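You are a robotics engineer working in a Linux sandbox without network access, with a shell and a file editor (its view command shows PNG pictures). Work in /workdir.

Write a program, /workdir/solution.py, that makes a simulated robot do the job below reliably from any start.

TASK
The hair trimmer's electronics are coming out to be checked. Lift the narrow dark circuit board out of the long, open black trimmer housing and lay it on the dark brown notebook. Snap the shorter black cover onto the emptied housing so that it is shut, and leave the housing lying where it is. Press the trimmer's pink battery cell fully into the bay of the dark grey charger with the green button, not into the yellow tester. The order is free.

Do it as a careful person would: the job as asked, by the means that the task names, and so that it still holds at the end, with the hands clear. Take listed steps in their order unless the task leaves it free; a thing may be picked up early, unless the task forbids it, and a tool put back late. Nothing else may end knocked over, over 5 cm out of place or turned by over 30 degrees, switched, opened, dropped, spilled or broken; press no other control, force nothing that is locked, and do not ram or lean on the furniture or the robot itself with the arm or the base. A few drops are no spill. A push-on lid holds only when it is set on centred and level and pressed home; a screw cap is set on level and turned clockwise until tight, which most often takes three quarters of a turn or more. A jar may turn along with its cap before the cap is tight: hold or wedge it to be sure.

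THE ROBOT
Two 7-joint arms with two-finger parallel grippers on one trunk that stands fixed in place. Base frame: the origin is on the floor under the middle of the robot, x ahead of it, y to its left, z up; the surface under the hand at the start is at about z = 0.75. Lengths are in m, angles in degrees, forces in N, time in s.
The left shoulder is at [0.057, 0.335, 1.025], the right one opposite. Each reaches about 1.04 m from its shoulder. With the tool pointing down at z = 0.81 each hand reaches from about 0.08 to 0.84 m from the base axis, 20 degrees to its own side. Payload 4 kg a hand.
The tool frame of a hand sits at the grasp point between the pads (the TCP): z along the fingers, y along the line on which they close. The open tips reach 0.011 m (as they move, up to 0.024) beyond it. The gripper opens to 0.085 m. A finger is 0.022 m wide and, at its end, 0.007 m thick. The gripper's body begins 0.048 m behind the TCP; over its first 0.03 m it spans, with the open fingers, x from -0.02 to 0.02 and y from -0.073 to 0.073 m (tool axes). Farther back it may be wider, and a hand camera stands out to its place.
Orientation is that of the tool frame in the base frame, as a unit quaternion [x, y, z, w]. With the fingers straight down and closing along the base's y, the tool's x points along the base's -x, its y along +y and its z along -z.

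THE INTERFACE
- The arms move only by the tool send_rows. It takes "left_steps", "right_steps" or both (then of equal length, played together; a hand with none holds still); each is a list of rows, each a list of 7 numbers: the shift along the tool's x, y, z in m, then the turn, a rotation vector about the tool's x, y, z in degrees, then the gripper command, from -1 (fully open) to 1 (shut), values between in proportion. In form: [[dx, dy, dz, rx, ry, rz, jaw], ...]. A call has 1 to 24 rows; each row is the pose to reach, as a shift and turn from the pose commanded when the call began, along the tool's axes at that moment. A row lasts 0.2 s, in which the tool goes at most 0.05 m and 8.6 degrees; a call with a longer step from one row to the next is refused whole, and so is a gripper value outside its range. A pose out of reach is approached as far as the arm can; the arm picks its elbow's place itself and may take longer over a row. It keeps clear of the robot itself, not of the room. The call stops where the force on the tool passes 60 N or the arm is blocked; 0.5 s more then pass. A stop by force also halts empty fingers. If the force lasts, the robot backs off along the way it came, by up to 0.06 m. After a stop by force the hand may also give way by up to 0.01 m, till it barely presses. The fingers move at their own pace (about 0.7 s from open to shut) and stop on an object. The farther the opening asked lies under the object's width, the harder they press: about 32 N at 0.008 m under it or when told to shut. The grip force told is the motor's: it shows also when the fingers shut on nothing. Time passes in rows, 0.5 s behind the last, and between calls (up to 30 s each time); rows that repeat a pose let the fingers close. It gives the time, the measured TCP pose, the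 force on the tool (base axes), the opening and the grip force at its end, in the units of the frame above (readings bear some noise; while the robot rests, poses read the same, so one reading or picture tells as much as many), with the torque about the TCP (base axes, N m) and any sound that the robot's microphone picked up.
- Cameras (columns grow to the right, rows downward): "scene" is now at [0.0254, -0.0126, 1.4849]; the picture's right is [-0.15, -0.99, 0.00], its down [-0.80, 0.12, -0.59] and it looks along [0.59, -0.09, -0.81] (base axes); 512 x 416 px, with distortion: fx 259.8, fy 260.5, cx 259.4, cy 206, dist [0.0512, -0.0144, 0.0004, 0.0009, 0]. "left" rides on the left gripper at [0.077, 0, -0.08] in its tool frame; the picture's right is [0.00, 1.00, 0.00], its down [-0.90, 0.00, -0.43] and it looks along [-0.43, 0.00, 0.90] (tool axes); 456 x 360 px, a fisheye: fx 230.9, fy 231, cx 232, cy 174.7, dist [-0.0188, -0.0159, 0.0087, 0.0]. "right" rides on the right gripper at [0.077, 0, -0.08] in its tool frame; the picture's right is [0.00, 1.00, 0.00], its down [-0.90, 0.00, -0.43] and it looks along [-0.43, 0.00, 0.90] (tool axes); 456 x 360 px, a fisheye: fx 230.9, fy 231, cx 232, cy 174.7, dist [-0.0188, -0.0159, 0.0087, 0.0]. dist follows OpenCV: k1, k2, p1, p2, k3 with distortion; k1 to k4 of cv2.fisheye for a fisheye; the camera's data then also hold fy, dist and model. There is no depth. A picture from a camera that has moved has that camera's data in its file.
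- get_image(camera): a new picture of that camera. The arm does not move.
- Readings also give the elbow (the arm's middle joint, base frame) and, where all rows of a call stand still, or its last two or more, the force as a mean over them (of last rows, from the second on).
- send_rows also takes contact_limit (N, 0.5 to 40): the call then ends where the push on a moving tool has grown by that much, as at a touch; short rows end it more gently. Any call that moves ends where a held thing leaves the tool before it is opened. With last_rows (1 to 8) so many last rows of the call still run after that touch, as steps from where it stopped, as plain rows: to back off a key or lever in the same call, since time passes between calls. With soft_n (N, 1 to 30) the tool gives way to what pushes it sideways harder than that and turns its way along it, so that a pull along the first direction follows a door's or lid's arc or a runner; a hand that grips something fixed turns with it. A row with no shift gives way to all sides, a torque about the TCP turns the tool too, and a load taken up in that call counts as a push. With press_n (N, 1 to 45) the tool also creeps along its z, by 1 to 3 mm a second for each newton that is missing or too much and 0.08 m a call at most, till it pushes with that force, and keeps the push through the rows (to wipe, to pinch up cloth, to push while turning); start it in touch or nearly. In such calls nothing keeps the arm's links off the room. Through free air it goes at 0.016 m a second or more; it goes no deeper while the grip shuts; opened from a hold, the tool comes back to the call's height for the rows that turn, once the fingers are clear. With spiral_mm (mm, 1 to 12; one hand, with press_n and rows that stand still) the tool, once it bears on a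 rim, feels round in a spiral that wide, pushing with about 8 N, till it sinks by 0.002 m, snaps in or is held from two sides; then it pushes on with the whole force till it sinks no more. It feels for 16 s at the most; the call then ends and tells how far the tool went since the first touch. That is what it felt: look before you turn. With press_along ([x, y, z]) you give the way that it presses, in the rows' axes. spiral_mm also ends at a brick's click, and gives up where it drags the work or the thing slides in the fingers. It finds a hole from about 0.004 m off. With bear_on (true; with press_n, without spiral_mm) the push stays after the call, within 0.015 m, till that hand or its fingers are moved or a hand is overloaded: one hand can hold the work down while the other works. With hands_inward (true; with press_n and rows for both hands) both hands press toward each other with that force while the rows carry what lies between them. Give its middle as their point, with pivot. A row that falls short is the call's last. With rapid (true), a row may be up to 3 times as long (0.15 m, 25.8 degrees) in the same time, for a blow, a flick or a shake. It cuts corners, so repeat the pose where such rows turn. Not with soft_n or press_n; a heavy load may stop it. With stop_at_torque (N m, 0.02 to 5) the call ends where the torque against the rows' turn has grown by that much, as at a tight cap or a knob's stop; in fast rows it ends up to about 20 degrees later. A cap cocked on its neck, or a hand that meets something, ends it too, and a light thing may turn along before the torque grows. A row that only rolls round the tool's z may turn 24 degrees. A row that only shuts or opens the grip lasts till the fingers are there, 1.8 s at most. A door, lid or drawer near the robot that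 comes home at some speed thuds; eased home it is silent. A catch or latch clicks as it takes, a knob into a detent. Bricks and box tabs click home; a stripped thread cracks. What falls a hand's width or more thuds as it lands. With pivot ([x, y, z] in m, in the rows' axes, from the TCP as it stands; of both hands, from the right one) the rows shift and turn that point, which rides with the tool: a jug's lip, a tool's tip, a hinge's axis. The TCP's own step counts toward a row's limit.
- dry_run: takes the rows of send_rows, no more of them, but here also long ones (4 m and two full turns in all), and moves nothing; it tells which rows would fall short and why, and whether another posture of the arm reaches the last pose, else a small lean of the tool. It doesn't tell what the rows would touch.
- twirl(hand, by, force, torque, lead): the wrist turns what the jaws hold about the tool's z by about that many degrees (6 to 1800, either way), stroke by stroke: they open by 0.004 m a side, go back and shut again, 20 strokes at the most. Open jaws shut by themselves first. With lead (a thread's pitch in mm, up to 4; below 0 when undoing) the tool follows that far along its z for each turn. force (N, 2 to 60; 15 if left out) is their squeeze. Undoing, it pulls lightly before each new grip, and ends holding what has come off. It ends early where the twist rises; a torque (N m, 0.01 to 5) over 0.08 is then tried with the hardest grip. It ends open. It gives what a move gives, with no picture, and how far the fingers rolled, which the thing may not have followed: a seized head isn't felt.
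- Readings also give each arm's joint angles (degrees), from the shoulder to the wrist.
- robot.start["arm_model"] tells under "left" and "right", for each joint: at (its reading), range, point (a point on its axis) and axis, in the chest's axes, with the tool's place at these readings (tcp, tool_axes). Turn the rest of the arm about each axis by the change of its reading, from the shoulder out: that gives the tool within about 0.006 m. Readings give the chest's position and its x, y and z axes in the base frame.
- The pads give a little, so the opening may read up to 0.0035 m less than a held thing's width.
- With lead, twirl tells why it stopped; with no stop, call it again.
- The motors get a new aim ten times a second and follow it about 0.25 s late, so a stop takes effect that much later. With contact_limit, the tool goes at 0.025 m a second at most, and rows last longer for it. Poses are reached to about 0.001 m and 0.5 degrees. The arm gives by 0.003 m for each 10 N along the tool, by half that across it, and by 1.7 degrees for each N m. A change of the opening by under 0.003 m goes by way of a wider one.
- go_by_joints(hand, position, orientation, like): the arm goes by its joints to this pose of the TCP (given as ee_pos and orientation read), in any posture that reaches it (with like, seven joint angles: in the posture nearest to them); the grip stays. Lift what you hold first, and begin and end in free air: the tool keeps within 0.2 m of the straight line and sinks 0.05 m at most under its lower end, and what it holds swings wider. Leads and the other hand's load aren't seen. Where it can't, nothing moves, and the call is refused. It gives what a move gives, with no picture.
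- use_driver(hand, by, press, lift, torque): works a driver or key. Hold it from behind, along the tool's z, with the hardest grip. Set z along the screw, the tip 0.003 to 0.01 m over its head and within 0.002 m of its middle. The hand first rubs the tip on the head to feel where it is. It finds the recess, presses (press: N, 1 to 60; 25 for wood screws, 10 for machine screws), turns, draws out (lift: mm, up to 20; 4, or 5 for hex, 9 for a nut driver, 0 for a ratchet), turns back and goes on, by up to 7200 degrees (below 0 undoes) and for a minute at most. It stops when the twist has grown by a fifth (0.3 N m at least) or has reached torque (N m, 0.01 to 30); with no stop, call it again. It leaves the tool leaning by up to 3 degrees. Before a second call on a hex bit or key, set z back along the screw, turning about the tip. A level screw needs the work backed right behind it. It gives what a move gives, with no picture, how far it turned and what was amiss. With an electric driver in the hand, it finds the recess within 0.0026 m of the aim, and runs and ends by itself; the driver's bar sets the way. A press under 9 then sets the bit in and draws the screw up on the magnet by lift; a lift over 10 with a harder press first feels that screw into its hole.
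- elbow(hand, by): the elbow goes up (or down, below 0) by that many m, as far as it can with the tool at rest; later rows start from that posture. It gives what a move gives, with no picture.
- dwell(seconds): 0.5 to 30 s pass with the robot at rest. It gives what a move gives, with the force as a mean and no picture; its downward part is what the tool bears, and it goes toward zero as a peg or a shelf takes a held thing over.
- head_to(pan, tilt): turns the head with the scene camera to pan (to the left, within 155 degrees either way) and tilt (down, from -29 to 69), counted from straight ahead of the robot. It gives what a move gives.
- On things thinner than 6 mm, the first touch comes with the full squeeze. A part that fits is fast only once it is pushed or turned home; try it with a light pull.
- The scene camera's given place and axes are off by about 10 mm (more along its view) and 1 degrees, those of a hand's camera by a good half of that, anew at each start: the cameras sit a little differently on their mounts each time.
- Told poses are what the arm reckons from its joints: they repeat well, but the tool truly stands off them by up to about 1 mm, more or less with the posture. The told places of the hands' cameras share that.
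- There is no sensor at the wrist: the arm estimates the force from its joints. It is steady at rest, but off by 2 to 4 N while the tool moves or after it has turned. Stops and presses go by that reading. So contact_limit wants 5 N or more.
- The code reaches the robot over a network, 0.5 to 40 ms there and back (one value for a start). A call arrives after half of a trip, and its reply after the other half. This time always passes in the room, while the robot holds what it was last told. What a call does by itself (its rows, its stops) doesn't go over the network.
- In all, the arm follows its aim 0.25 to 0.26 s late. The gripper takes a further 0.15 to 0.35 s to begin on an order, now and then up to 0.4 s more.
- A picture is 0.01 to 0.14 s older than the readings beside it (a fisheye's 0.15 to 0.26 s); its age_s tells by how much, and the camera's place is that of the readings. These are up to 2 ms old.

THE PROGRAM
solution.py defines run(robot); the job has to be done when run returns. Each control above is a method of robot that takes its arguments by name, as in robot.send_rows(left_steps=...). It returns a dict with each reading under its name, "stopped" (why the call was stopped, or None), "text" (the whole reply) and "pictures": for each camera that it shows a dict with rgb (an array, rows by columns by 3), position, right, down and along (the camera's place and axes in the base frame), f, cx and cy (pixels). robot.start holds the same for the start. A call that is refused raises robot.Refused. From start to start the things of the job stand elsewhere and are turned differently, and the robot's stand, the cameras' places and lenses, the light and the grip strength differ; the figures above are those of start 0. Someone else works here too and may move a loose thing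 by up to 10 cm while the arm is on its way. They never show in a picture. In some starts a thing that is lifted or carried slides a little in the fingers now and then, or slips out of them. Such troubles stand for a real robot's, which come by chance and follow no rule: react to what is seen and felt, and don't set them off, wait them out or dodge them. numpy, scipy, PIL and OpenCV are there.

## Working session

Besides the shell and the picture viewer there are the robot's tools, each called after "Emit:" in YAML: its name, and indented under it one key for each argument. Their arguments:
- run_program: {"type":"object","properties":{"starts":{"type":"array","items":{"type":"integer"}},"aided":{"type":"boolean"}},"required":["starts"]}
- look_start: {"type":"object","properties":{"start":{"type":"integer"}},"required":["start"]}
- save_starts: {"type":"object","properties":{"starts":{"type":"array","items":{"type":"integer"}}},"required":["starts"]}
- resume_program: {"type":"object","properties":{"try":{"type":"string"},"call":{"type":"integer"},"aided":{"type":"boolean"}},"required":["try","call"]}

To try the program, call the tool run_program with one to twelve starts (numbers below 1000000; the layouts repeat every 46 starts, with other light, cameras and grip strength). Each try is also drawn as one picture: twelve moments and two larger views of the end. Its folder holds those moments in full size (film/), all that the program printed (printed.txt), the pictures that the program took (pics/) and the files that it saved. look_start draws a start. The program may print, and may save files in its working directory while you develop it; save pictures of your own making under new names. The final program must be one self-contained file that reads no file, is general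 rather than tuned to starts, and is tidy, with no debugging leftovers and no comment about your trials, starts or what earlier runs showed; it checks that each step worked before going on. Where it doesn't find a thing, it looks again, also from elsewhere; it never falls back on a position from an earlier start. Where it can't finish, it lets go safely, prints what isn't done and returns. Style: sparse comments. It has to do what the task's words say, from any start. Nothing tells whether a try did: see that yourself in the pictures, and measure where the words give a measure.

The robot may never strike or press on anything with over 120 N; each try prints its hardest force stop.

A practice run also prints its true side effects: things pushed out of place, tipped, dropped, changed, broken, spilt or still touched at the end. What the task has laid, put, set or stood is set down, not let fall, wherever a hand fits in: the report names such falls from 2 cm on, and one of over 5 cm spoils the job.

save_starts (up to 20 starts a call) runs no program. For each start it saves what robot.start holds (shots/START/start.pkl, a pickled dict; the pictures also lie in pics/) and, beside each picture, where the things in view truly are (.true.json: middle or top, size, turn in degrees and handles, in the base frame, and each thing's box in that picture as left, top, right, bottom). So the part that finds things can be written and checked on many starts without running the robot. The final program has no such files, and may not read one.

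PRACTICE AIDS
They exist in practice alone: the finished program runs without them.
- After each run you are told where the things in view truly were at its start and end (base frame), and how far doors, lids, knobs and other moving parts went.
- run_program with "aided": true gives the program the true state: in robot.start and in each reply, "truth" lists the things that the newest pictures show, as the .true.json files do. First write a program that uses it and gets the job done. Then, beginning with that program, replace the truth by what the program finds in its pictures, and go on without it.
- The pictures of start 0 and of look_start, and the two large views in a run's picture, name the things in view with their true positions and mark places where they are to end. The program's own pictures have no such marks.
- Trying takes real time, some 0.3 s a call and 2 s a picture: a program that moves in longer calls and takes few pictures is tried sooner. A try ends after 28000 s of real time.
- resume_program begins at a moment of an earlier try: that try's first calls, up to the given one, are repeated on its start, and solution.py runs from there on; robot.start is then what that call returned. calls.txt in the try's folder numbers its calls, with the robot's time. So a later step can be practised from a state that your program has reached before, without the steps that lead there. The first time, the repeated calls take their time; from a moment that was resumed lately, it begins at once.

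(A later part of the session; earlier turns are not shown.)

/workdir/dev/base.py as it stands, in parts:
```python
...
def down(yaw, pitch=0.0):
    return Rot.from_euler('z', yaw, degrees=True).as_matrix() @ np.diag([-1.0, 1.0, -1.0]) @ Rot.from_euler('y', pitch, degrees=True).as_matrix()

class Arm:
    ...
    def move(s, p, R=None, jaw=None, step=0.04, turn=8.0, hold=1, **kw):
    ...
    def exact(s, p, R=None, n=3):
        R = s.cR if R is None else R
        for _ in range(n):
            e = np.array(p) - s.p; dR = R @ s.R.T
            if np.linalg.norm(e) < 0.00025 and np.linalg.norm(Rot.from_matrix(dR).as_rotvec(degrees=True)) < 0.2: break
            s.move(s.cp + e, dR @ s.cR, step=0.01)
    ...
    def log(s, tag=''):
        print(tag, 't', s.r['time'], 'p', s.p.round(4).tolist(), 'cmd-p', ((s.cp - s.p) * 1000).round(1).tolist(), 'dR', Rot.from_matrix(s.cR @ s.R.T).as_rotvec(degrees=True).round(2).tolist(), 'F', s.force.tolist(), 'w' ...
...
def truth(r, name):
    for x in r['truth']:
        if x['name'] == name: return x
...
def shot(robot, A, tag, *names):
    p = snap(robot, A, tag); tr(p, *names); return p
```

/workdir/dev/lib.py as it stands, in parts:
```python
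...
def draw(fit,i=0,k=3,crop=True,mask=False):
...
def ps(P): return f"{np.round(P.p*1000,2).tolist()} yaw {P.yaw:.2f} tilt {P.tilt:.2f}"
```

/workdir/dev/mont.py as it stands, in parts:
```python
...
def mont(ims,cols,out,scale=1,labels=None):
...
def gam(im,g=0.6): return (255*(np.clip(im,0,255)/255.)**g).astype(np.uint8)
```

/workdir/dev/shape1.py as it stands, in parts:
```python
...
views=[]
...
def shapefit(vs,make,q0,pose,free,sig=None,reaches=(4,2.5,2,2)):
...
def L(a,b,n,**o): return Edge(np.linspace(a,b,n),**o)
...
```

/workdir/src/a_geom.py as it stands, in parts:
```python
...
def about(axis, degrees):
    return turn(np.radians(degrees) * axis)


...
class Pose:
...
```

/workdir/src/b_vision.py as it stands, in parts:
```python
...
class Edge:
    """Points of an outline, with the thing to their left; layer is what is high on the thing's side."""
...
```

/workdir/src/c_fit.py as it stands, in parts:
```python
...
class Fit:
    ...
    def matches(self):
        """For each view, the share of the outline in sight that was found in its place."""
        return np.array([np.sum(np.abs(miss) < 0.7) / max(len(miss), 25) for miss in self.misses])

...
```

```bash
cd /workdir && cat dev/lib.py dev/shape1.py dev/base.py dev/geo.py dev/mont.py
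```

```text
import sys,glob,pickle,json
sys.path.insert(0,'/workdir/dev')
from mont import *
exec(compile(''.join(open(f).read() for f in sorted(glob.glob('/workdir/src/*.py'))),'sol','exec'))
def save(im,p): cv2.imwrite(p,np.ascontiguousarray(im[...,::-1]))
def mkview(pic,mount): return View(pic,mount,Pose(pic['p'],pic['R']),pic['width'])
def mount0():
    he,D,pts=pickle.load(open('/workdir/dev/cal7.pkl','rb')); m=Mount(); m.offset=Pose(he[:3],turn(he[3:6])); m.known=True; return m
def draw(fit,i=0,k=3,crop=True,mask=False):
    v=fit.views[i]; im=cv2.resize(gam(v.rgb*((0.6+0.4*v.clear[...,None]) if mask else 1),0.55),None,fx=k,fy=k,interpolation=cv2.INTER_CUBIC); t=fit.traces[i]
    if not len(t): return im
    at=v.project(fit.pose(t[:,:3])+fit.shifts[i])
    for a,f,m in zip(at,t,fit.misses[i]):
        cv2.circle(im,tuple(((a+.5)*k*4-2).astype(int)),5,(0,255,0) if abs(m)<0.7 else (255,0,0),-1,cv2.LINE_AA,2)
    if crop:
        c=((at.min(0)+at.max(0))/2*k).astype(int); h=int(np.ptp(at,axis=0).max()*k/2+15*k)
        im=np.pad(im,((h,h),(h,h),(0,0)))[max(c[1],0):max(c[1],0)+2*h,max(c[0],0):max(c[0],0)+2*h]; im=cv2.resize(im,(440,440),interpolation=cv2.INTER_AREA)
    return im
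def ps(P): return f"{np.round(P.p*1000,2).tolist()} yaw {P.yaw:.2f} tilt {P.tilt:.2f}"
from lib import *
from scipy.optimize import least_squares
import geo
Vs,he,pts=geo.load7()
m=Mount(); m.known=True
views=[]
for v in Vs:
    w=mkview(v.pic,mount0()); w.told=Pose(v.C,v.M); w.mount=m; views.append(w)
def shapefit(vs,make,q0,pose,free,sig=None,reaches=(4,2.5,2,2)):
    # returns params; pose dofs in free are solved too
    q=np.array(q0,float); n=len(q); x=np.r_[q,np.zeros(6)]
    def P(x): return Pose(pose.p+x[n:n+3]*MM*free[:3],turn(np.radians(x[n+3:]*free[3:]))@pose.R)
    for reach in reaches:
        E=make(x[:n]); obs=[]
        for v in vs:
            for k,e in enumerate(E):
                t=trace(v,P(x),[e],reach)
                if len(t): obs.append((v,k,np.linalg.norm(t[:,None,:3]-e.points,axis=2).argmin(1),t))
        def res(x):
            E=make(x[:n]); p=P(x)
            return np.concatenate([np.sum((v.project(p(E[k].points[i]))-t[:,3:5])*t[:,5:7],1)*np.sqrt(t[:,7]) for v,k,i,t in obs]+[(x[:n]-q)*0.02,x[n:]*0.01])
        x=least_squares(res,x,loss='cauchy',f_scale=0.3,diff_step=None,x_scale=1.0,max_nfev=15).x
    r=res(x); print('med',np.median(np.abs(r)).round(3),'q',x[:n].round(3).tolist(),ps(P(x)))
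    j=0; by={}
    for v,k,i,t in obs: by.setdefault(k,[]).extend(r[j:j+len(i)]); j+=len(i)
    print({k:(len(a),float(np.median(a).round(2)),float(np.median(np.abs(a)).round(2))) for k,a in by.items()})
    return x[:n],P(x)
def L(a,b,n,**o): return Edge(np.linspace(a,b,n),**o)
if __name__=='__main__':
    def hous(q):
        return flanks(-64,64,[q[0]/4356,q[1]/66,q[2]],[14],shown='upper')+[L((q[3],-13,q[4]),(q[3],13,q[4]),14,shown='upper'),L((q[5],11,q[6]),(q[5],-11,q[6]),12,shown='upper')]
    q,p=shapefit(views[:21],lambda q:hous([q[0],q[1],q[2],66,14+q[3],q[4],q[5]]),[0,-1.3,16.3,0,-61,12],Pose([0.3708,0.001,0.75],about(Z,90)),np.array([1,1,1,0,0,1]))
    def cov(q):
        return flanks(-42,41,[q[0]/1936,q[1]/44,q[2]],[q[3]],shown='upper')+[L((44,-10,q[4]),(44,10,q[4]),11,shown='upper'),L((q[5],11,q[6]),(q[5],-11,q[6]),12,shown='upper'),L((q[7],10,q[8]),(q[7],-10,q[8]),12,shown='lower'),circle(q[9],q[10],q[11],q[12],layer='light')]
    pose=Pose([0.3205,0.151,0.755],about(Z,90)@about(Y,5))
    q,p=shapefit([views[i] for i in (21,22,23,25,27,29,30,31,33)],cov,[0,-1,16,5,8,-44,8,-44,-2,-29,0.7,9.5,5],pose,np.array([1,1,0,0,0,1]))
    def chg(q):
        x0,x1,y0,y1=q[:4]
        return [L((x0+1,y0,0),(x1-1,y0,0),20),L((x1,y0+1,0),(x1,y1-1,0),9),L((x1-1,y1,0),(x0+1,y1,0),20),L((x0,y1-1,0),(x0,y0+1,0),9),circle(q[4],q[5],q[6],q[7],layer='green'),
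          L((-42,-q[8],q[10]),(42,-q[8],q[10]),20,shown='upper'),L((q[9],-28,q[10]),(q[9],28,q[10]),15,shown='upper'),L((42,q[8],q[10]),(-42,q[8],q[10]),20,shown='upper'),L((-q[9],28,q[10]),(-q[9],-28,q[10]),15,shown='upper')]
    q,p=shapefit(views[39:],chg,[-9.1,34.7,-21.1,-3.6,-30,-12.5,1,6,37,51,-2],Pose([0.606,0.362,0.7745],about(Z,18)),np.array([1,1,1,1,1,1]))
import numpy as np, cv2, pickle, json
from scipy.spatial.transform import Rotation as Rot

def down(yaw, pitch=0.0):
    return Rot.from_euler('z', yaw, degrees=True).as_matrix() @ np.diag([-1.0, 1.0, -1.0]) @ Rot.from_euler('y', pitch, degrees=True).as_matrix()

class Arm:
    def __init__(s, robot, name):
        s.robot, s.name = robot, name
        s.jaw = -1.0
        s.read(robot.start)
        s.cp, s.cR = s.p.copy(), s.R.copy()
    def read(s, r):
        s.r = r
        s.p = np.array(r[s.name + '_ee_pos'], float)
        s.R = Rot.from_quat(r[s.name + '_orientation']).as_matrix()
        s.width = r[s.name + '_grip_width']
        s.force = np.array(r[s.name + '_force'], float)
        s.q = r[s.name + '_joint angles']
    def send(s, rows, **kw):
        r = s.robot.send_rows(**{s.name + '_steps': [list(map(float, x)) for x in rows]}, **kw)
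        s.read(r)
        s.cp = s.cp + s.cR @ np.array(rows[-1][:3]); s.cR = s.cR @ Rot.from_rotvec(rows[-1][3:6], degrees=True).as_matrix()
        if r['stopped'] or np.linalg.norm(s.cp - s.p) > 0.02:
            s.cp, s.cR = s.p.copy(), s.R.copy()
        return r
    def move(s, p, R=None, jaw=None, step=0.04, turn=8.0, hold=1, **kw):
        R = s.cR if R is None else R
        if jaw is not None: s.jaw = jaw
        for _ in range(6):
            d = s.cR.T @ (np.array(p) - s.cp)
            w = Rot.from_matrix(s.cR.T @ R).as_rotvec(degrees=True)
            n = max(1, int(np.ceil(max(np.linalg.norm(d) / step, np.linalg.norm(w) / turn))))
            r = s.send([[*(d * min(i, n) / n), *(w * min(i, n) / n), s.jaw] for i in range(1, min(n + hold, 24) + 1)], **kw)
            if n <= 24 or r['stopped']: break
        return r
    def exact(s, p, R=None, n=3):
        R = s.cR if R is None else R
        for _ in range(n):
            e = np.array(p) - s.p; dR = R @ s.R.T
            if np.linalg.norm(e) < 0.00025 and np.linalg.norm(Rot.from_matrix(dR).as_rotvec(degrees=True)) < 0.2: break
            s.move(s.cp + e, dR @ s.cR, step=0.01)
    def grip(s, width, n=1):
        s.jaw = float(np.clip(1 - 2 * width / 0.085, -1, 1))
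        return s.send([[0]*6 + [s.jaw]] * n)
    def log(s, tag=''):
        print(tag, 't', s.r['time'], 'p', s.p.round(4).tolist(), 'cmd-p', ((s.cp - s.p) * 1000).round(1).tolist(), 'dR', Rot.from_matrix(s.cR @ s.R.T).as_rotvec(degrees=True).round(2).tolist(), 'F', s.force.tolist(), 'w', s.width, s.r[s.name + '_grip_force'], *[l[:110] for l in s.r['text'].split('\n') if l.split(':')[0] not in KEYS and 'mean force' not in l])
KEYS = {'time', 'chest position', 'chest axes', 'head pan, tilt', 'pictures', 'truth'} | {h + k for h in ('left', 'right') for k in ('_ee_pos', '_orientation', '_force', '_ft_torque', '_grip_width', '_grip_force', '_joint angles', '_elbow', " joints allow a turn about the tool's z of")}

SH = []
def snap(robot, arm, tag):
    r = robot.get_image(camera=arm.name)
    pic = dict(r['pictures'][arm.name]); pic['tag'] = tag; pic['hand'] = arm.name
    pic['p'] = arm.p.copy(); pic['R'] = arm.R.copy(); pic['truth'] = r.get('truth'); pic['width'] = arm.width; pic['q'] = arm.q
    SH.append(pic)
    pickle.dump(SH, open('shots.pkl', 'wb'))
    return pic
def truth(r, name):
    for x in r['truth']:
        if x['name'] == name: return x
def look(robot, A, tag, T, yaw, pitch, alpha, ztip, dmin=0.04):
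    R = down(yaw, pitch)
    a = np.radians(25.5 - alpha)
    ray = R @ np.array([-np.sin(a), 0, np.cos(a)])
    d = dmin
    while True:
        p = np.array(T) - d * ray - R @ np.array([0.077, 0, -0.08])
        low = min((p + R @ np.array(x))[2] for x in ([0.011, 0, 0.011], [-0.011, 0, 0.011], [0.1, 0, -0.075], [-0.04,0,-0.05], [0.04,0,-0.05]))
        if low > ztip: break
        d += 0.001
    A.move(p, R, hold=2); A.log(f'{tag} {yaw} {pitch} d={d:.3f} q7={A.q[6]}')
    return snap(robot, A, tag)
def ext(w):
    s = np.sin(np.radians(40)) - (0.085 - w) / 2 / 0.057
    return 0.011 + 0.057 * (np.sqrt(1 - s * s) - np.cos(np.radians(40)))
def jaw(w): return float(np.clip(1 - 2 * w / 0.085, -1, 1))
def tr(r, *names):
    for n in names:
        t = truth(r, n)
        if t: print('   T', n, t.get('centre', t.get('top')), t.get('yaw'), t.get('tilt'), t.get('now', ''))
def shot(robot, A, tag, *names):
    p = snap(robot, A, tag); tr(p, *names); return p
import numpy as np, cv2, pickle, sys
from scipy.spatial.transform import Rotation as Rot
from scipy.optimize import least_squares
from scipy import ndimage as ndi, sparse
from mont import *
def rv(w): return cv2.Rodrigues(np.asarray(w,float))[0]
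class V:
    def __init__(s,pic):
        s.pic=pic; s.rgb=pic['rgb']; s.tag=pic.get('tag')
        s.C0=np.array(pic['position'],float)
        M=np.array([pic['right'],pic['down'],pic['along']],float).T
        u,_,vt=np.linalg.svd(M); s.M0=u@vt
        s.C,s.M=s.C0.copy(),s.M0.copy()
        s.f=np.array([pic['f'],pic['fy']]); s.c=np.array([pic['cx'],pic['cy']]); s.k=np.array(pic['dist'])
        s.gray=cv2.cvtColor(s.rgb,cv2.COLOR_RGB2GRAY).astype(np.float32)
    def set(s,he,d=np.zeros(6)):
        s.C=s.C0+s.M0@he[:3]+d[:3]; s.M=rv(d[3:])@s.M0@rv(he[3:6])
    def pc(s,P):
        r=np.hypot(P[...,0],P[...,1])+1e-12; t=np.arctan2(r,P[...,2]); t2=t*t; k=s.k
        td=t*(1+t2*(k[0]+t2*(k[1]+t2*(k[2]+t2*k[3]))))
        return P[...,:2]*(td/r)[...,None]*s.f+s.c
    def proj(s,P): return s.pc((np.asarray(P,float)-s.C)@s.M)
    def rayc(s,uv):
        x=(np.asarray(uv,float)-s.c)/s.f; td=np.linalg.norm(x,axis=-1)+1e-12; t=td.copy(); k=s.k
        for _ in range(8):
            t2=t*t; t=td/(1+t2*(k[0]+t2*(k[1]+t2*(k[2]+t2*k[3]))))
        return np.concatenate([x*(np.sin(t)/td)[...,None],np.cos(t)[...,None]],-1)
    def ray(s,uv): return s.rayc(uv)@s.M.T
    def onz(s,uv,z):
        d=s.ray(uv); return s.C+d*((z-s.C[2])/d[...,2])[...,None]
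    def warp(s,o,ex,ey,nx,ny,img=None):
        g=np.asarray(o)+np.arange(nx)[None,:,None]*np.asarray(ex)+np.arange(ny)[:,None,None]*np.asarray(ey)
        uv=s.proj(g).astype(np.float32)
        return cv2.remap(s.rgb if img is None else img,uv[...,0],uv[...,1],cv2.INTER_CUBIC)
def load7():
    Vs=[V(p) for p in pickle.load(open('/workdir/runs/007_start0/shots.pkl','rb'))]
    he,D,pts=pickle.load(open('/workdir/dev/cal7.pkl','rb'))
    for v,d in zip(Vs,D): v.set(he,d)
    return Vs,he,pts
def ortho(Vs,o,ex,ey,xr,yr,k=10,g=0.55,grid=5,mode='mean'):
    # image columns along ex, rows along -ey ; ranges in mm; k px per mm
    o,ex,ey=map(lambda a:np.array(a,float),(o,ex,ey))
    nx=int((xr[1]-xr[0])*k); ny=int((yr[1]-yr[0])*k)
    ims=[v.warp(o+(ex*xr[0]+ey*yr[1])/1000,ex/k/1000,-ey/k/1000,nx,ny).astype(np.float32) for v in Vs]
    im=gam(np.mean(ims,0) if mode=='mean' else np.median(ims,0),g); ov=im.copy()
    for x in range(int(np.ceil(xr[0]/grid))*grid,int(xr[1])+1,grid):
        c=int(round((x-xr[0])*k)); cv2.line(ov,(c,0),(c,ny),(0,255,255),1)
        if x%10==0: cv2.putText(im,str(x),(c+2,12),0,0.45,(255,0,0),1); cv2.putText(ov,str(x),(c+2,12),0,0.45,(255,0,0),1)
    for y in range(int(np.ceil(yr[0]/grid))*grid,int(yr[1])+1,grid):
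        c=int(round((yr[1]-y)*k)); cv2.line(ov,(0,c),(nx,c),(0,255,255),1); cv2.putText(im,str(y),(2,c-2),0,0.45,(255,0,0),1); cv2.putText(ov,str(y),(2,c-2),0,0.45,(255,0,0),1)
    return cv2.addWeighted(im,0.8,ov,0.2,0)
def save(im,p): cv2.imwrite(p,np.ascontiguousarray(im[...,::-1]))
import sys,pickle,cv2,numpy as np
def mont(ims,cols,out,scale=1,labels=None):
    h,w=ims[0].shape[:2]; h=int(h*scale); w=int(w*scale)
    rows=(len(ims)+cols-1)//cols
    W=np.zeros((rows*h,cols*w,3),np.uint8)
    for i,im in enumerate(ims):
        if im.ndim==2: im=np.dstack([im]*3)
        im=cv2.resize(np.clip(im,0,255).astype(np.uint8),(w,h),interpolation=cv2.INTER_CUBIC)
        if labels: cv2.putText(im,str(labels[i]),(3,14),0,0.5,(255,255,0),1)
        W[i//cols*h:(i//cols+1)*h,i%cols*w:(i%cols+1)*w]=im
    cv2.imwrite(out,W[...,::-1])
def gam(im,g=0.6): return (255*(np.clip(im,0,255)/255.)**g).astype(np.uint8)
```

```bash
cd /workdir && cat shots/0/pics/*scene*.true.json | head -c 4000; ls shots/0 shots/0/pics; cat dev/e5.py | head -70
```

```text
{"time_s": 0.0, "things": [{"name": "circuit board", "centre": [0.37, 0.022, 0.76], "size": [0.084, 0.024, 0.016], "yaw": 90.0, "tilt": 0, "foot_top_z": [0.752, 0.768], "box": [216, 259, 244, 269]}, {"name": "dark notebook", "centre": [0.391, -0.351, 0.755], "size": [0.105, 0.148, 0.01], "yaw": 134.0, "tilt": 0, "foot_top_z": [0.75, 0.76], "box": [318, 240, 362, 266]}, {"name": "trimmer housing", "centre": [0.37, 0.001, 0.757], "size": [0.132, 0.035, 0.014], "yaw": 90.0, "tilt": 0, "foot_top_z": [0.75, 0.764], "box": [215, 253, 259, 272]}, {"name": "battery cell", "centre": [0.386, 0.233, 0.757], "size": [0.044, 0.014, 0.014], "yaw": -93.0, "tilt": 0, "foot_top_z": [0.75, 0.764], "box": [150, 267, 166, 274]}, {"name": "cell charger bay",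 "top": [0.601, 0.378, 0.774], "size": [0.046, 0.016], "yaw": 18.0}, {"name": "contact cleaner nozzle", "centre": [0.584, -0.366, 0.964], "handles": [[0.584, -0.358, 0.971]], "moves": "slides", "axis": [0.0, 0.0, -1.0], "now": -0.0, "shut_open": [0.0, 0.003], "box": [341, 145, 378, 152]}, {"name": "charger button", "centre": [0.581, 0.341, 0.775], "handles": [[0.581, 0.341, 0.776]], "moves": "slides", "axis": [0.0, 0.0, -1.0], "now": -0.0, "shut_open": [0.0, 0.001]}, {"name": "contact cleaner can", "centre": [0.584, -0.358, 0.853], "size": [0.056, 0.056, 0.201], "yaw": 90.0, "tilt": 0, "foot_top_z": [0.753, 0.954], "box": [321, 149, 351, 200]}, {"name": "computer mouse", "centre": [0.585, -0.2, 0.772], "size": [0.063, 0.112, 0.038], "yaw": 174.0, "tilt": 0, "foot_top_z": [0.753, 0.791], "box": [271, 189, 302, 205]}, {"name": "cell charger cord", "centre": [0.538, 0.401, 0.763], "corners": [[0.509, 0.348, 0.762], [0.556, 0.345, 0.759], [0.575, 0.466, 0.776], [0.574, 0.467, 0.762]], "top_z": 0.776, "box": [85, 226, 128, 243]}, {"name": "cell charger", "centre": [0.606, 0.362, 0.768], "size": [0.104, 0.076, 0.037], "yaw": 18.0, "tilt": 0, "foot_top_z": [0.75, 0.787], "box": [107, 199, 138, 232]}, {"name": "cell charger plug", "centre": [0.575, 0.477, 0.806], "size": [0.036, 0.04, 0.043], "yaw": 0.0, "tilt": 90, "foot_top_z": [0.786, 0.826], "box": [71, 212, 87, 227]}, {"name": "flux tin lid", "centre": [0.584, -0.098, 0.768], "size": [0.051, 0.051, 0.007], "yaw": 90.0, "tilt": 0, "foot_top_z": [0.765, 0.772], "box": [251, 195, 265, 208]}, {"name": "stubby screwdriver", "centre": [0.518, -0.26, 0.766], "size": [0.095, 0.036, 0.033], "yaw": 95.0, "tilt": 0, "foot_top_z": [0.75, 0.783], "handles": [[0.52, -0.286, 0.766]], "box": [294, 203, 321, 215]}, {"name": "flux brush", "centre":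 [0.518, -0.103, 0.754], "size": [0.136, 0.012, 0.008], "yaw": -92.0, "tilt": 0, "foot_top_z": [0.75, 0.758], "box": [243, 215, 282, 223]}, {"name": "flux tin", "centre": [0.584, -0.098, 0.761], "size": [0.048, 0.048, 0.017], "yaw": 90.0, "tilt": 0, "foot_top_z": [0.753, 0.77], "box": [251, 204, 265, 209]}]}shots/0:
pics
start.pkl

shots/0/pics:
000_left.json
000_left.png
000_left.true.json
000_right.json
000_right.png
000_right.true.json
000_scene.json
000_scene.png
000_scene.true.json
def run(robot):
    L = Arm(robot, 'left'); R = Arm(robot, 'right'); L.jaw = 1
    P = np.array([0.3706, 0.0218, 0.764 + 0.0245])
    Rg = down(89.2)
    L.move(P + [0, 0, 0.03], Rg, hold=2)
    L.move(P + [0, 0, 0.012], hold=2)
    p = shot(robot, L, 'above', 'trimmer cover', 'trimmer housing'); L.log()
    c = truth(p, 'trimmer cover')['centre']
    P[1] = L.p[1] + 0.023 - c[1]; P[2] = L.p[2] + 0.7655 - c[2]
    Rg = down(89.8)
    L.exact(P + [0, 0, 0.006], Rg); L.log('above')
    shot(robot, L, 'above', 'trimmer cover', 'trimmer housing')
    for i in range(9):
        L.move(L.cp + [0, 0, -0.002], step=0.001, hold=2); L.log('down')
        shot(robot, L, 'touch', 'trimmer cover', 'trimmer housing')
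    L.move(L.cp + [0, 0, 0.025], step=0.002); L.log('pull')
    shot(robot, L, 'pull', 'trimmer cover', 'trimmer housing')
```

View /workdir/start0/pics/000_scene.png

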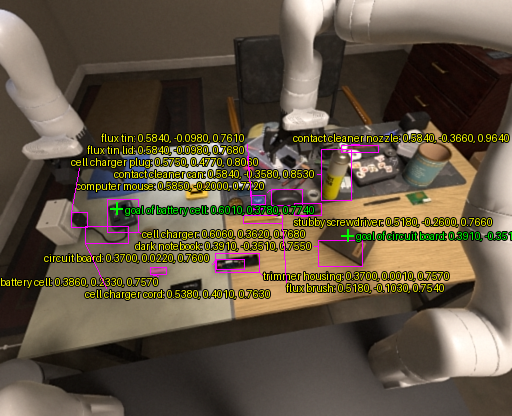

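```bash
cd /workdir/dev && python -c "
from lib import *
S=pickle.load(open('../runs/007_start0/shots.pkl','rb'))
mont([gam(S[i]['rgb']) for i in (0,3,6,1,21,35,39,40,41)],3,'a.png',1,[S[i]['tag'] for i in (0,3,6,1,21,35,39,40,41)])
"
```

```text
(no output)
```

View /workdir/dev/a.png

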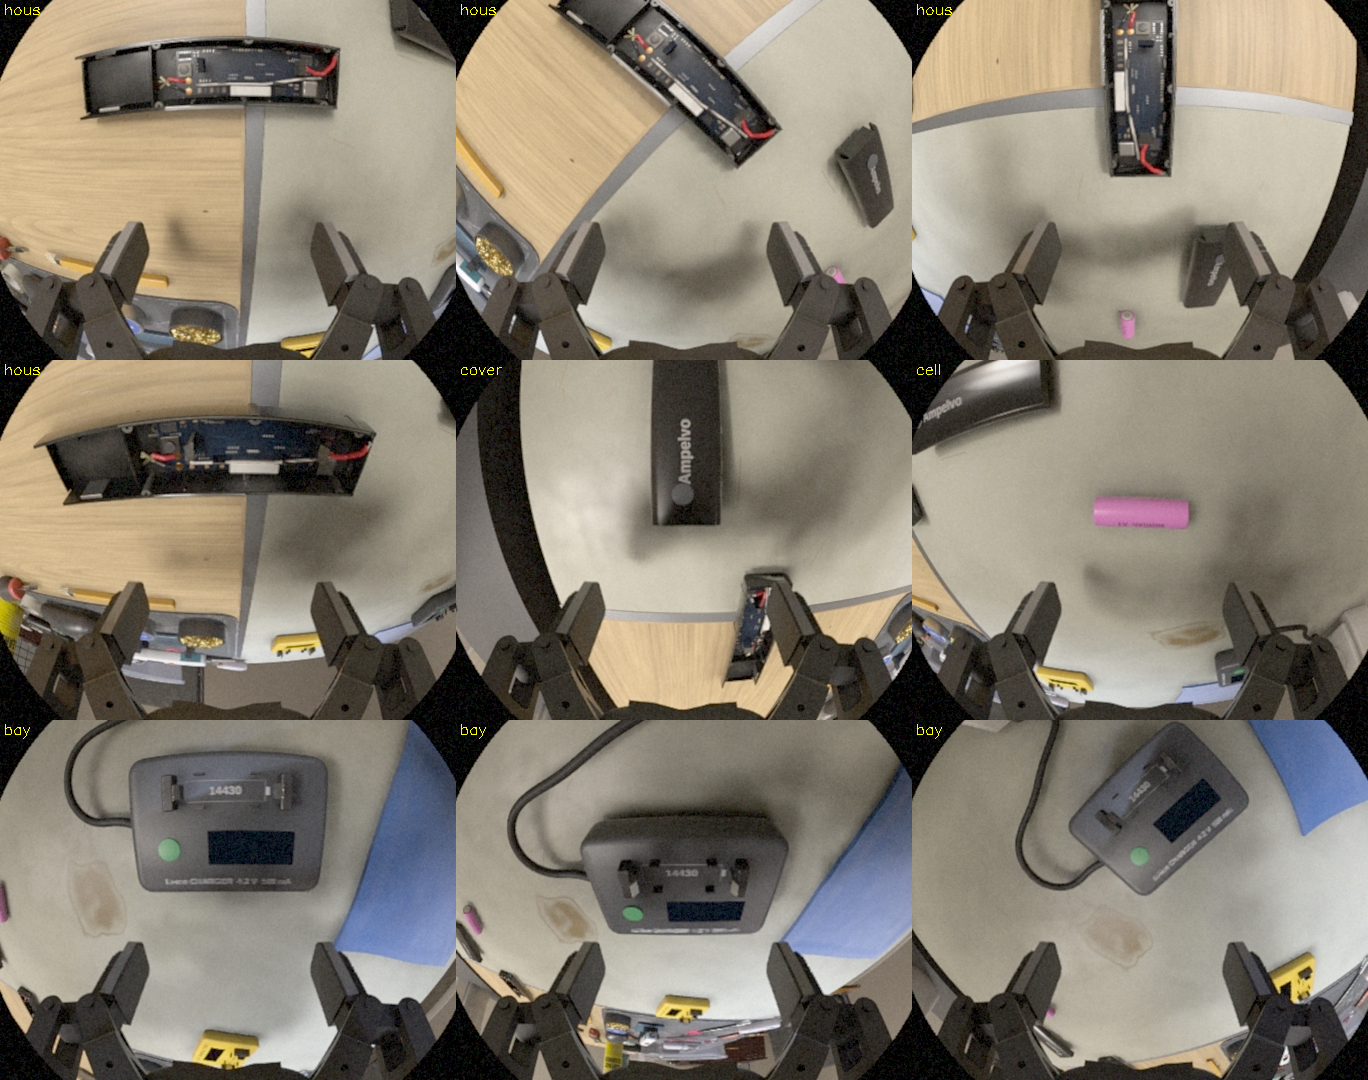

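```bash
cd /workdir/dev && cat > shape2.py <<'E'
from shape1 import *
td=[views[i] for i in (0,3,6,9,12,15,16,18,19)]
def hous(q):
    x=np.r_[np.linspace(-63,63,50)]
    hw=np.polyval([q[0]/4356,q[1]/66,q[2]],x)
    right=np.c_[x,-hw,np.full(len(x),14.)]
    return [Edge(right[x<-19],shown='upper'),Edge(right[x>24],shown='upper'),Edge(right[::-1]*[1,-1,1],shown='upper'),L((66,-13,14+q[3]),(66,13,14+q[3]),14,shown='upper'),L((q[4],11,q[5]),(q[4],-11,q[5]),12,shown='upper')]
q,p=shapefit(td,hous,[0,-1.3,16.3,0,-65,7],Pose([0.3708,0.001,0.751],about(Z,90)),np.array([1,1,1,0,0,1]))
q,p=shapefit(views[:21],hous,q,p,np.array([1,1,1,0,0,1]))
f=Fit(td,hous(q),p,[5,5,1,0,0,5]); print(ps(f.pose),f.matches.round(2),f.swell,(f.shifts*1000).round(2))
mont([draw(f,i) for i in range(9)],3,'a.png')
E
python shape2.py
```

```text
med 0.201 q [-0.097, -1.68, 16.122, -0.447, -66.026, 7.465] [370.53, 1.72, 750.51] yaw 90.54 tilt 0.00
{0: (126, -0.12, 0.37), 1: (121, 0.12, 0.26), 2: (400, 0.05, 0.2), 3: (88, 0.02, 0.16), 4: (72, 0.01, 0.1)}
med 0.269 q [-0.188, -1.672, 16.113, -0.004, -65.897, 6.182] [370.56, 1.19, 751.09] yaw 90.51 tilt 0.00
{0: (223, -0.08, 0.3), 1: (228, -0.08, 0.55), 2: (764, 0.07, 0.25), 3: (237, 0.01, 0.23), 4: (153, 0.0, 0.2)}
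[370.52, 1.15, 751.2] yaw 90.52 tilt 0.00 [0.84 0.9  0.87 0.85 0.74 0.78 0.88 0.89 0.8 ] -0.07551196898974692 [[ 0.02  0.02  0.03]
 [-0.01  0.04 -0.02]
 [ 0.02  0.04  0.09]
 [-0.01 -0.01  0.03]
 [-0.02  0.02  0.04]
 [-0.09  0.03 -0.14]
 [ 0.03  0.02  0.05]
 [ 0.06  0.03 -0.1 ]
 [-0.   -0.18  0.02]]
```

View /workdir/dev/a.png

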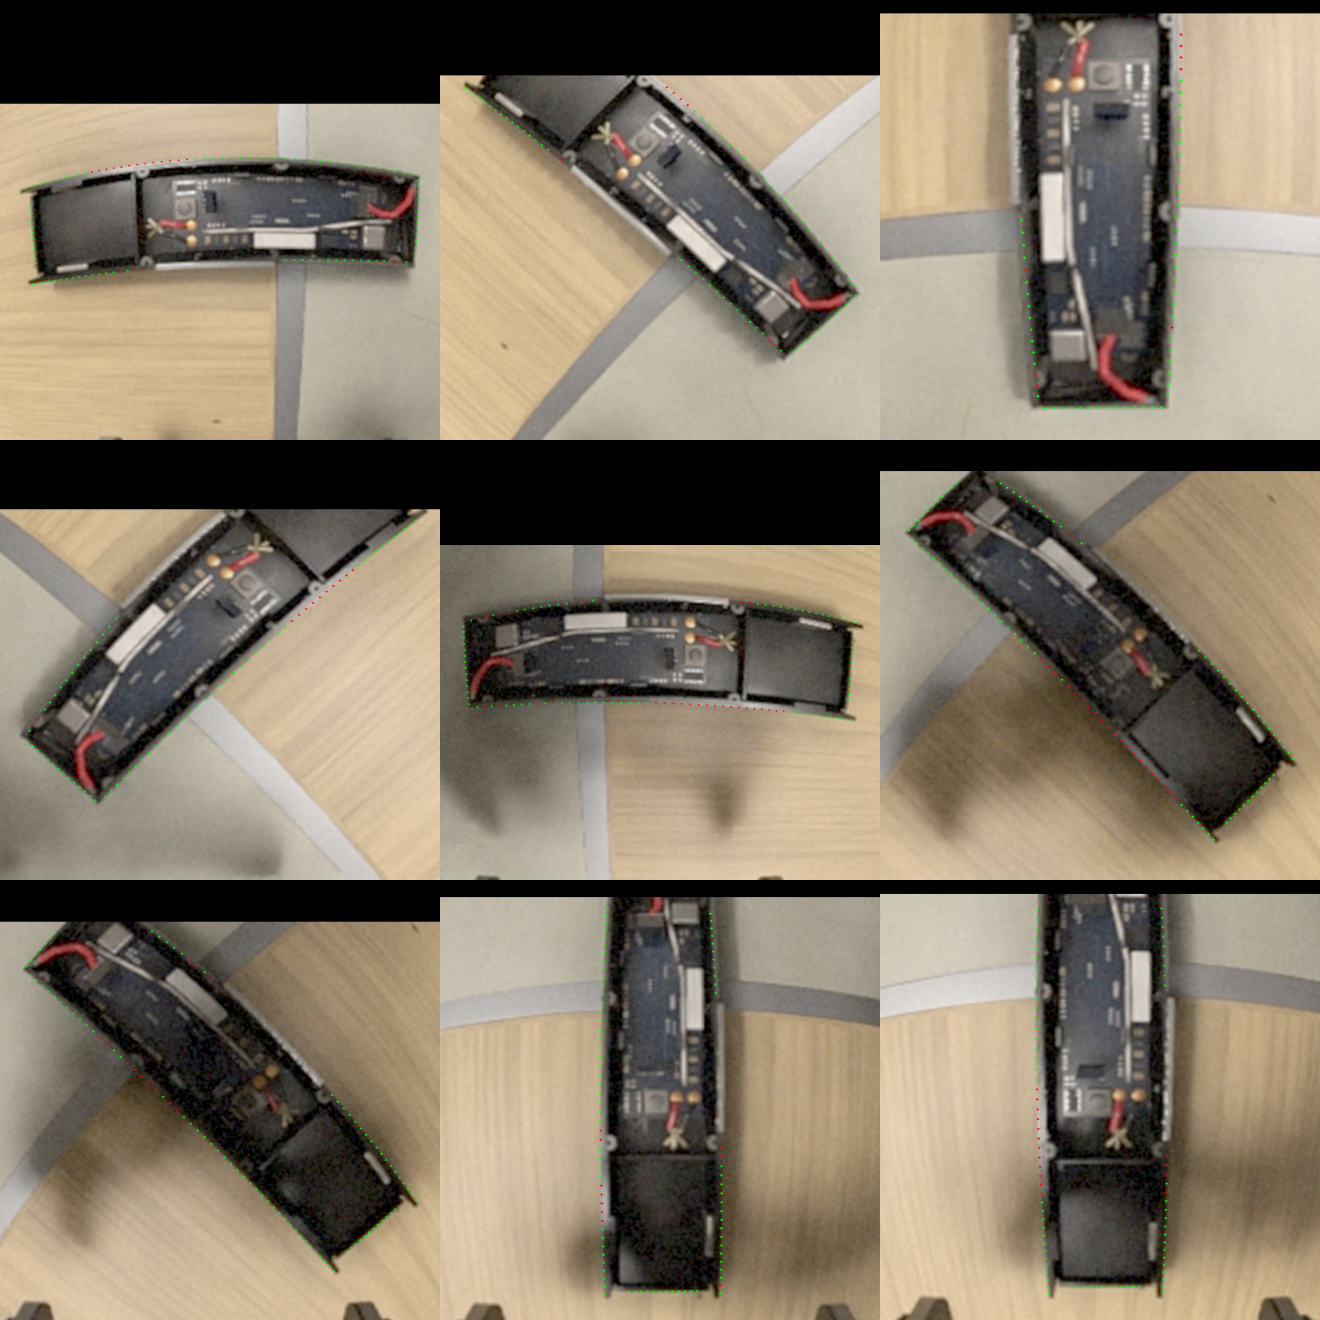

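```bash
cd /workdir && cat > dev/e7.py <<'E'
def run(robot):
    L = Arm(robot, 'left'); L.jaw = 1
    P = np.array([0.3706, 0.0218, 0.764 + 0.0245])
    Rg = down(89.2)
    L.move(P + [0, 0, 0.03], Rg, hold=2)
    L.move(P + [0, 0, 0.012], hold=2)
    p = shot(robot, L, 'above', 'trimmer cover', 'trimmer housing'); L.log()
    for off in OFFS:
        c = np.array(truth(p, 'trimmer cover')['centre']); h = np.array(truth(p, 'trimmer housing')['centre'])
        P = L.p + (h + [0, 0.022, 0.011] - c) + np.r_[off, 0] * 0.001
        L.exact(P + [0, 0, 0.008], Rg); L.log('above %s' % (off,))
        shot(robot, L, 'above', 'trimmer cover', 'trimmer housing')
        r = L.move(L.cp + [0, 0, -0.019], step=0.001, hold=2); L.log('down')
        shot(robot, L, 'touch', 'trimmer cover', 'trimmer housing')
        if 'snap' in r['text']: break
        L.move(L.cp + [0, 0, 0.021], step=0.004, hold=2)
        p = shot(robot, L, 'up')
E
(cat dev/base.py; echo "OFFS=[(3,0),(2.3,0),(1.6,0),(1,0),(0.5,0)]"; cat dev/e7.py) > solution.py; python -c "
import pickle
s=pickle.load(open('shots/0/start.pkl','rb'))
print([j['range'] for j in s['arm_model']['left']['joints']] if 'joints' in s['arm_model']['left'] else s['arm_model']['left'])
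print(s['text'])"
```

```text
{'at': [-30.63, 33.23, -57.49, 83.52, 28.16, 78.54, 151.8], 'range': [[-175.0, 175.0], [-126.0, 126.0], [-175.0, 175.0], [2.0, 145.0], [-175.0, 175.0], [-117.0, 117.0], [-175.0, 175.0]], 'point': [[0.06, 0.33, -0.1284], [0.0573, 0.3346, 0.0], [0.1532, 0.3989, 0.176], [0.2503, 0.4524, 0.3549], [0.4284, 0.3508, 0.3165], [0.5199, 0.3018, 0.2955], [0.5199, 0.3016, 0.128]], 'axis': [[0.0, 0.0, -1.0], [-0.5095, 0.8605, 0.0], [0.4716, 0.2792, 0.8364], [0.3331, 0.8219, -0.4622], [0.8645, -0.4619, -0.1983], [0.4713, 0.882, 0.0004], [0.0006, 0.0002, -1.0]], 'slides': [False, False, False, False, False, False, False], 'tcp': [0.52, 0.3017, -0.014], 'tool_axes': [[-1.0, -0.0013, -0.0006], [-0.0013, 1.0, 0.0002], [0.0006, 0.0002, -1.0]]}
time: 0.0
left_ee_pos: [0.5201, 0.3017, 1.0108]
left_orientation: [-0.001, 1.0, 0.0, 0.0]
left_force: [0.0, 0.0, 0.0]
left_ft_torque: [0.0, 0.0, 0.0]
left_grip_width: 0.0851
left_grip_force: 0.1
left_joint angles: [-30.6, 33.2, -57.5, 83.5, 28.2, 78.5, 151.8]
left_elbow: [0.2499, 0.4519, 1.3801]
right_ee_pos: [0.5147, -0.1742, 1.0234]
right_orientation: [0.0, 1.0, 0.0, 0.0]
right_force: [0.0, 0.0, 0.0]
right_ft_torque: [0.0, 0.0, 0.0]
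right_grip_width: 0.0851
right_grip_force: 0.0
right_joint angles: [-8.1, 31.5, -46.0, 78.0, 22.4, 79.8, 142.5]
right_elbow: [0.273, -0.3682, 1.3859]
chest position: [0.0, 0.0001, 1.0247]
chest axes: [[1.0, 0.0, 0.0], [0.0, 1.0, 0.0], [0.0, 0.0, 1.0]]
head pan, tilt: [-8.8, 53.7]
```

Emit:
resume_program:
  try: "runs/008_start0"
  call: 46
  aided: true

```text
start 0: the program ran to its end; ended at 109 s after 43 calls; force stops 0; side effects: none; picture: runs/013_start0/film.png
truly, at the start (base frame, m): circuit board middle [0.37, 0.022, 0.76], turned 90.0 degrees; dark notebook middle [0.391, -0.351, 0.755], turned 134.0 degrees; trimmer housing middle [0.37, 0.001, 0.757], turned 90.0 degrees; battery cell middle [0.386, 0.233, 0.757], turned -93.0 degrees; cell charger bay top [0.601, 0.378, 0.774], turned 18.0 degrees; contact cleaner nozzle middle [0.584, -0.366, 0.964], slid to -0.0 (shut 0.0, open 0.003); charger button middle [0.581, 0.341, 0.775], slid to -0.0 (shut 0.0, open 0.001); contact cleaner can middle [0.584, -0.358, 0.853], turned 90.0 degrees; computer mouse middle [0.585, -0.2, 0.772], turned 174.0 degrees; cell charger cord middle [0.538, 0.401, 0.763]; cell charger middle [0.606, 0.362, 0.768], turned 18.0 degrees; cell charger plug middle [0.575, 0.477, 0.806], turned 0.0 degrees; flux tin lid middle [0.584, -0.098, 0.768], turned 90.0 degrees; stubby screwdriver middle [0.518, -0.26, 0.766], turned 95.0 degrees; flux brush middle [0.518, -0.103, 0.754], turned -92.0 degrees; flux tin middle [0.584, -0.098, 0.761], turned 90.0 degrees
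truly, at the end (base frame, m): circuit board middle [0.389, -0.353, 0.77], turned 45.0 degrees; dark notebook middle [0.391, -0.351, 0.755], turned 134.0 degrees; trimmer housing middle [0.372, 0.003, 0.757], turned 90.0 degrees; battery cell middle [0.386, 0.233, 0.757], turned -93.0 degrees; cell charger bay top [0.601, 0.378, 0.774], turned 18.0 degrees; trimmer cover middle [0.386, 0.016, 0.766], turned 75.0 degrees; trimmer power button middle [0.377, -0.012, 0.764], slid to -0.0 (shut 0.0, open 0.001); motor spring clip middle [0.386, -0.042, 0.758], slid to -0.0006 (shut -0.001, open 0.001); notebook cover middle [0.391, -0.351, 0.761], turned to -0.0 degrees (shut 0.0, open 178.0); contact cleaner nozzle middle [0.584, -0.366, 0.964], slid to -0.0 (shut 0.0, open 0.003); stubby screwdriver middle [0.518, -0.26, 0.766], turned 95.0 degrees; contact cleaner can middle [0.584, -0.358, 0.853], turned 90.0 degrees; flux brush middle [0.518, -0.103, 0.754], turned -92.0 degrees; brass wool pot middle [0.584, -0.018, 0.766], turned 90.0 degrees; clear tape roll middle [0.582, -0.298, 0.762], turned 90.0 degrees; computer mouse middle [0.585, -0.2, 0.772], turned 174.0 degrees
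truly, parts that move: contact cleaner nozzle slides from 0 (shut) to 3 (open) mm: -0 at the start, -0 to -0 on the way, -0 at the end; charger button slides from 0 (shut) to 1 (open) mm: -0 at the start, -0 to -0 on the way, -0 at the end; trimmer power button slides from 0 (shut) to 1 (open) mm: -0 at the start, -0 to -0 on the way, -0 at the end; notebook cover turns from 0 (shut) to 178 (open) degrees: -0 at the start, -0 to -0 on the way, -0 at the end; motor spring clip slides from -1 (shut) to 1 (open) mm: -0.6 at the start, -0.6 to -0.6 on the way, -0.6 at the end; soldering iron button slides from 0 (shut) to 1 (open) mm: -0 at the start, -0 to -0 on the way, -0 at the end
   T trimmer cover [0.371, 0.022, 0.78] 90.0 1 
   T trimmer housing [0.37, 0.001, 0.757] 90.0 0 
 t 58.0 p [0.3711, 0.0209, 0.8011] cmd-p [-0.5, 0.9, -0.6] dR [0.16, -0.0, 0.17] F [-1.3, -1.1, 1.2] w 0.0324 32.1
above (3, 0) t 60.9 p [0.3735, 0.0223, 0.7971] cmd-p [-0.4, 0.2, 0.0] dR [0.24, -0.08, 0.2] F [-1.4, -0.7, 0.7] w 0.0324 31.7
   T trimmer cover [0.373, 0.023, 0.776] 90.0 1 
   T trimmer housing [0.37, 0.001, 0.757] 90.0 0 
down t 65.9 p [0.3745, 0.0198, 0.7912] cmd-p [-1.4, 2.7, -13.1] dR [0.16, 0.16, 0.37] F [-4.5, -0.1, 27.0] w 0.0304 32.5
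   T trimmer cover [0.374, 0.019, 0.765] 89.0 7 
   T trimmer housing [0.37, 0.001, 0.757] 90.0 0 
above (2.3, 0) t 71.0 p [0.3616, 0.0313, 0.81] cmd-p [-0.6, 0.1, -0.3] dR [-0.0, -0.0, -0.29] F [-1.2, -1.3, -0.1] w 0.0 24.9
   T trimmer cover [0.386, 0.016, 0.766] 75.0 4 
   T trimmer housing [0.372, 0.003, 0.757] 90.0 0 
down t 76.0 p [0.3609, 0.0316, 0.7905] cmd-p [0.1, -0.2, 0.2] dR [-0.0, -0.0, -0.29] F [-1.6, -1.3, 2.4] w 0.0 24.7
   T trimmer cover [0.386, 0.016, 0.766] 75.0 4 
   T trimmer housing [0.372, 0.003, 0.757] 90.0 0 
above (1.6, 0) t 81.2 p [0.3486, 0.041, 0.8217] cmd-p [-0.1, 0.1, 0.0] dR [0.08, 0.24, 0.22] F [-0.8, -3.4, 1.1] w 0.0 25.1
   T trimmer cover [0.386, 0.016, 0.766] 75.0 4 
   T trimmer housing [0.372, 0.003, 0.757] 90.0 0 
down t 86.2 p [0.349, 0.0409, 0.8026] cmd-p [-0.5, 0.2, 0.1] dR [0.08, 0.24, 0.22] F [-1.5, -0.9, 1.9] w 0.0 24.5
   T trimmer cover [0.386, 0.016, 0.766] 75.0 4 
   T trimmer housing [0.372, 0.003, 0.757] 90.0 0 
above (1, 0) t 91.4 p [0.3357, 0.05, 0.8333] cmd-p [-0.4, 0.4, 0.3] dR [0.16, -0.17, 0.09] F [-1.4, -1.3, -0.2] w 0.0 25.0
   T trimmer cover [0.386, 0.016, 0.766] 75.0 4 
   T trimmer housing [0.372, 0.003, 0.757] 90.0 0 
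down t 96.4 p [0.3355, 0.05, 0.8147] cmd-p [-0.2, 0.4, -0.1] dR [0.16, -0.17, 0.09] F [-0.7, -1.9, 0.6] w 0.0 25.0
   T trimmer cover [0.386, 0.016, 0.766] 75.0 4 
   T trimmer housing [0.372, 0.003, 0.757] 90.0 0 
above (0.5, 0) t 101.6 p [0.3221, 0.0594, 0.8446] cmd-p [-0.2, -0.1, 0.5] dR [-0.08, 0.08, -0.04] F [-0.4, -1.9, -0.1] w 0.0 25.1
   T trimmer cover [0.386, 0.016, 0.766] 75.0 4 
   T trimmer housing [0.372, 0.003, 0.757] 90.0 0 
down t 106.6 p [0.3222, 0.0591, 0.8257] cmd-p [-0.3, 0.2, 0.4] dR [-0.08, 0.08, -0.04] F [-0.6, -1.6, 0.2] w 0.0 24.8
   T trimmer cover [0.386, 0.016, 0.766] 75.0 4 
   T trimmer housing [0.372, 0.003, 0.757] 90.0 0
```

```bash
cd /workdir/dev && python -c "
from lib import *
S=pickle.load(open('../runs/013_start0/shots.pkl','rb'))
mont([gam(S[i]['rgb'],0.5)[90:340,100:370] for i in (0,1,2,3,4,5)],3,'a.png',1.7,[S[i]['tag'] for i in (0,1,2,3,4,5)])
"; cat ../runs/011_start0/printed.txt | cut -c1-200 | head -40
```

```text
   T trimmer cover [0.37, 0.022, 0.78] 90.0 1 
   T trimmer housing [0.37, 0.001, 0.757] 90.0 0 
 t 58.0 p [0.3705, 0.0212, 0.8009] cmd-p [0.1, 0.6, -0.4] dR [0.08, 0.08, 0.17] F [-1.5, -1.4, 1.4] w 0.0324 32.1
above t 60.9 p [0.3705, 0.0222, 0.7923] cmd-p [-0.1, 0.5, -0.2] dR [0.32, -0.16, 0.06] F [-1.9, -1.1, 0.9] w 0.0324 31.7
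   T trimmer cover [0.37, 0.023, 0.771] 90.0 1 
   T trimmer housing [0.371, 0.002, 0.757] 89.0 0 
down t 62.5 p [0.3705, 0.0221, 0.7909] cmd-p [-0.1, 0.6, -0.8] dR [0.41, -0.08, 0.06] F [-2.4, -1.5, 2.9] w 0.0324 32.5
   T trimmer cover [0.37, 0.023, 0.77] 90.0 1 
   T trimmer housing [0.37, 0.0, 0.757] 90.0 0 
down t 64.0 p [0.3706, 0.0222, 0.7903] cmd-p [-0.2, 0.5, -2.2] dR [0.24, -0.24, 0.06] F [-1.9, -1.2, 6.6] w 0.0324 31.4
   T trimmer cover [0.37, 0.023, 0.769] 90.0 1 
   T trimmer housing [0.37, 0.001, 0.757] 90.0 1 
down t 65.6 p [0.3709, 0.0219, 0.79] cmd-p [-0.5, 0.8, -3.9] dR [0.24, -0.24, 0.06] F [-3.0, -0.7, 9.8] w 0.0324 31.4
   T trimmer cover [0.371, 0.023, 0.769] 90.0 1 
   T trimmer housing [0.37, 0.0, 0.757] 90.0 0 
down t 67.2 p [0.3708, 0.0215, 0.7896] cmd-p [-0.4, 1.2, -5.5] dR [0.32, -0.32, 0.06] F [-4.0, -1.2, 11.9] w 0.0324 31.5
   T trimmer cover [0.371, 0.022, 0.769] 90.0 1 
   T trimmer housing [0.371, 0.0, 0.757] 90.0 0 
down t 68.8 p [0.371, 0.0216, 0.789] cmd-p [-0.6, 1.1, -6.9] dR [0.57, -0.24, 0.06] F [-3.5, -0.8, 14.4] w 0.0324 32.0 heard: snap
   T trimmer cover [0.371, 0.022, 0.768] 90.0 0 
   T trimmer housing [0.371, 0.0, 0.757] 90.0 0 
down t 70.3 p [0.3711, 0.0215, 0.7889] cmd-p [-0.7, 1.2, -8.8] dR [0.49, -0.16, 0.06] F [-4.7, 0.3, 18.6] w 0.0324 31.9
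   T trimmer cover [0.371, 0.022, 0.768] 90.0 0 
   T trimmer housing [0.371, 0.0, 0.757] 90.0 0 
down t 71.9 p [0.3711, 0.0214, 0.7888] cmd-p [-0.7, 1.3, -10.7] dR [0.65, -0.0, -0.02] F [-4.1, 1.9, 22.5] w 0.0324 31.7
   T trimmer cover [0.371, 0.022, 0.768] 90.0 0 
   T trimmer housing [0.371, 0.0, 0.757] 90.0 0 
down t 73.5 p [0.3711, 0.0212, 0.7883] cmd-p [-0.7, 1.5, -12.2] dR [0.81, 0.16, -0.02] F [-4.7, 2.6, 25.7] w 0.0324 31.4
   T trimmer cover [0.371, 0.022, 0.768] 90.0 0 
   T trimmer housing [0.371, 0.0, 0.757] 90.0 0 
down t 75.1 p [0.3714, 0.0211, 0.7875] cmd-p [-1.0, 1.6, -13.4] dR [0.81, 0.16, -0.02] F [-5.6, 2.7, 28.5] w 0.0324 31.7
   T trimmer cover [0.371, 0.022, 0.768] 90.0 0 
   T trimmer housing [0.371, 0.0, 0.757] 90.0 0 
pull t 78.5 p [0.3709, 0.0228, 0.7987] cmd-p [-0.5, -0.1, 0.4] dR [0.24, -0.08, -0.02] F [-2.1, -2.8, -0.8] w 0.0324 31.9
   T trimmer cover [0.371, 0.024, 0.779] 90.0 1 
   T trimmer housing [0.37, 0.002, 0.768] 90.0 1 
```

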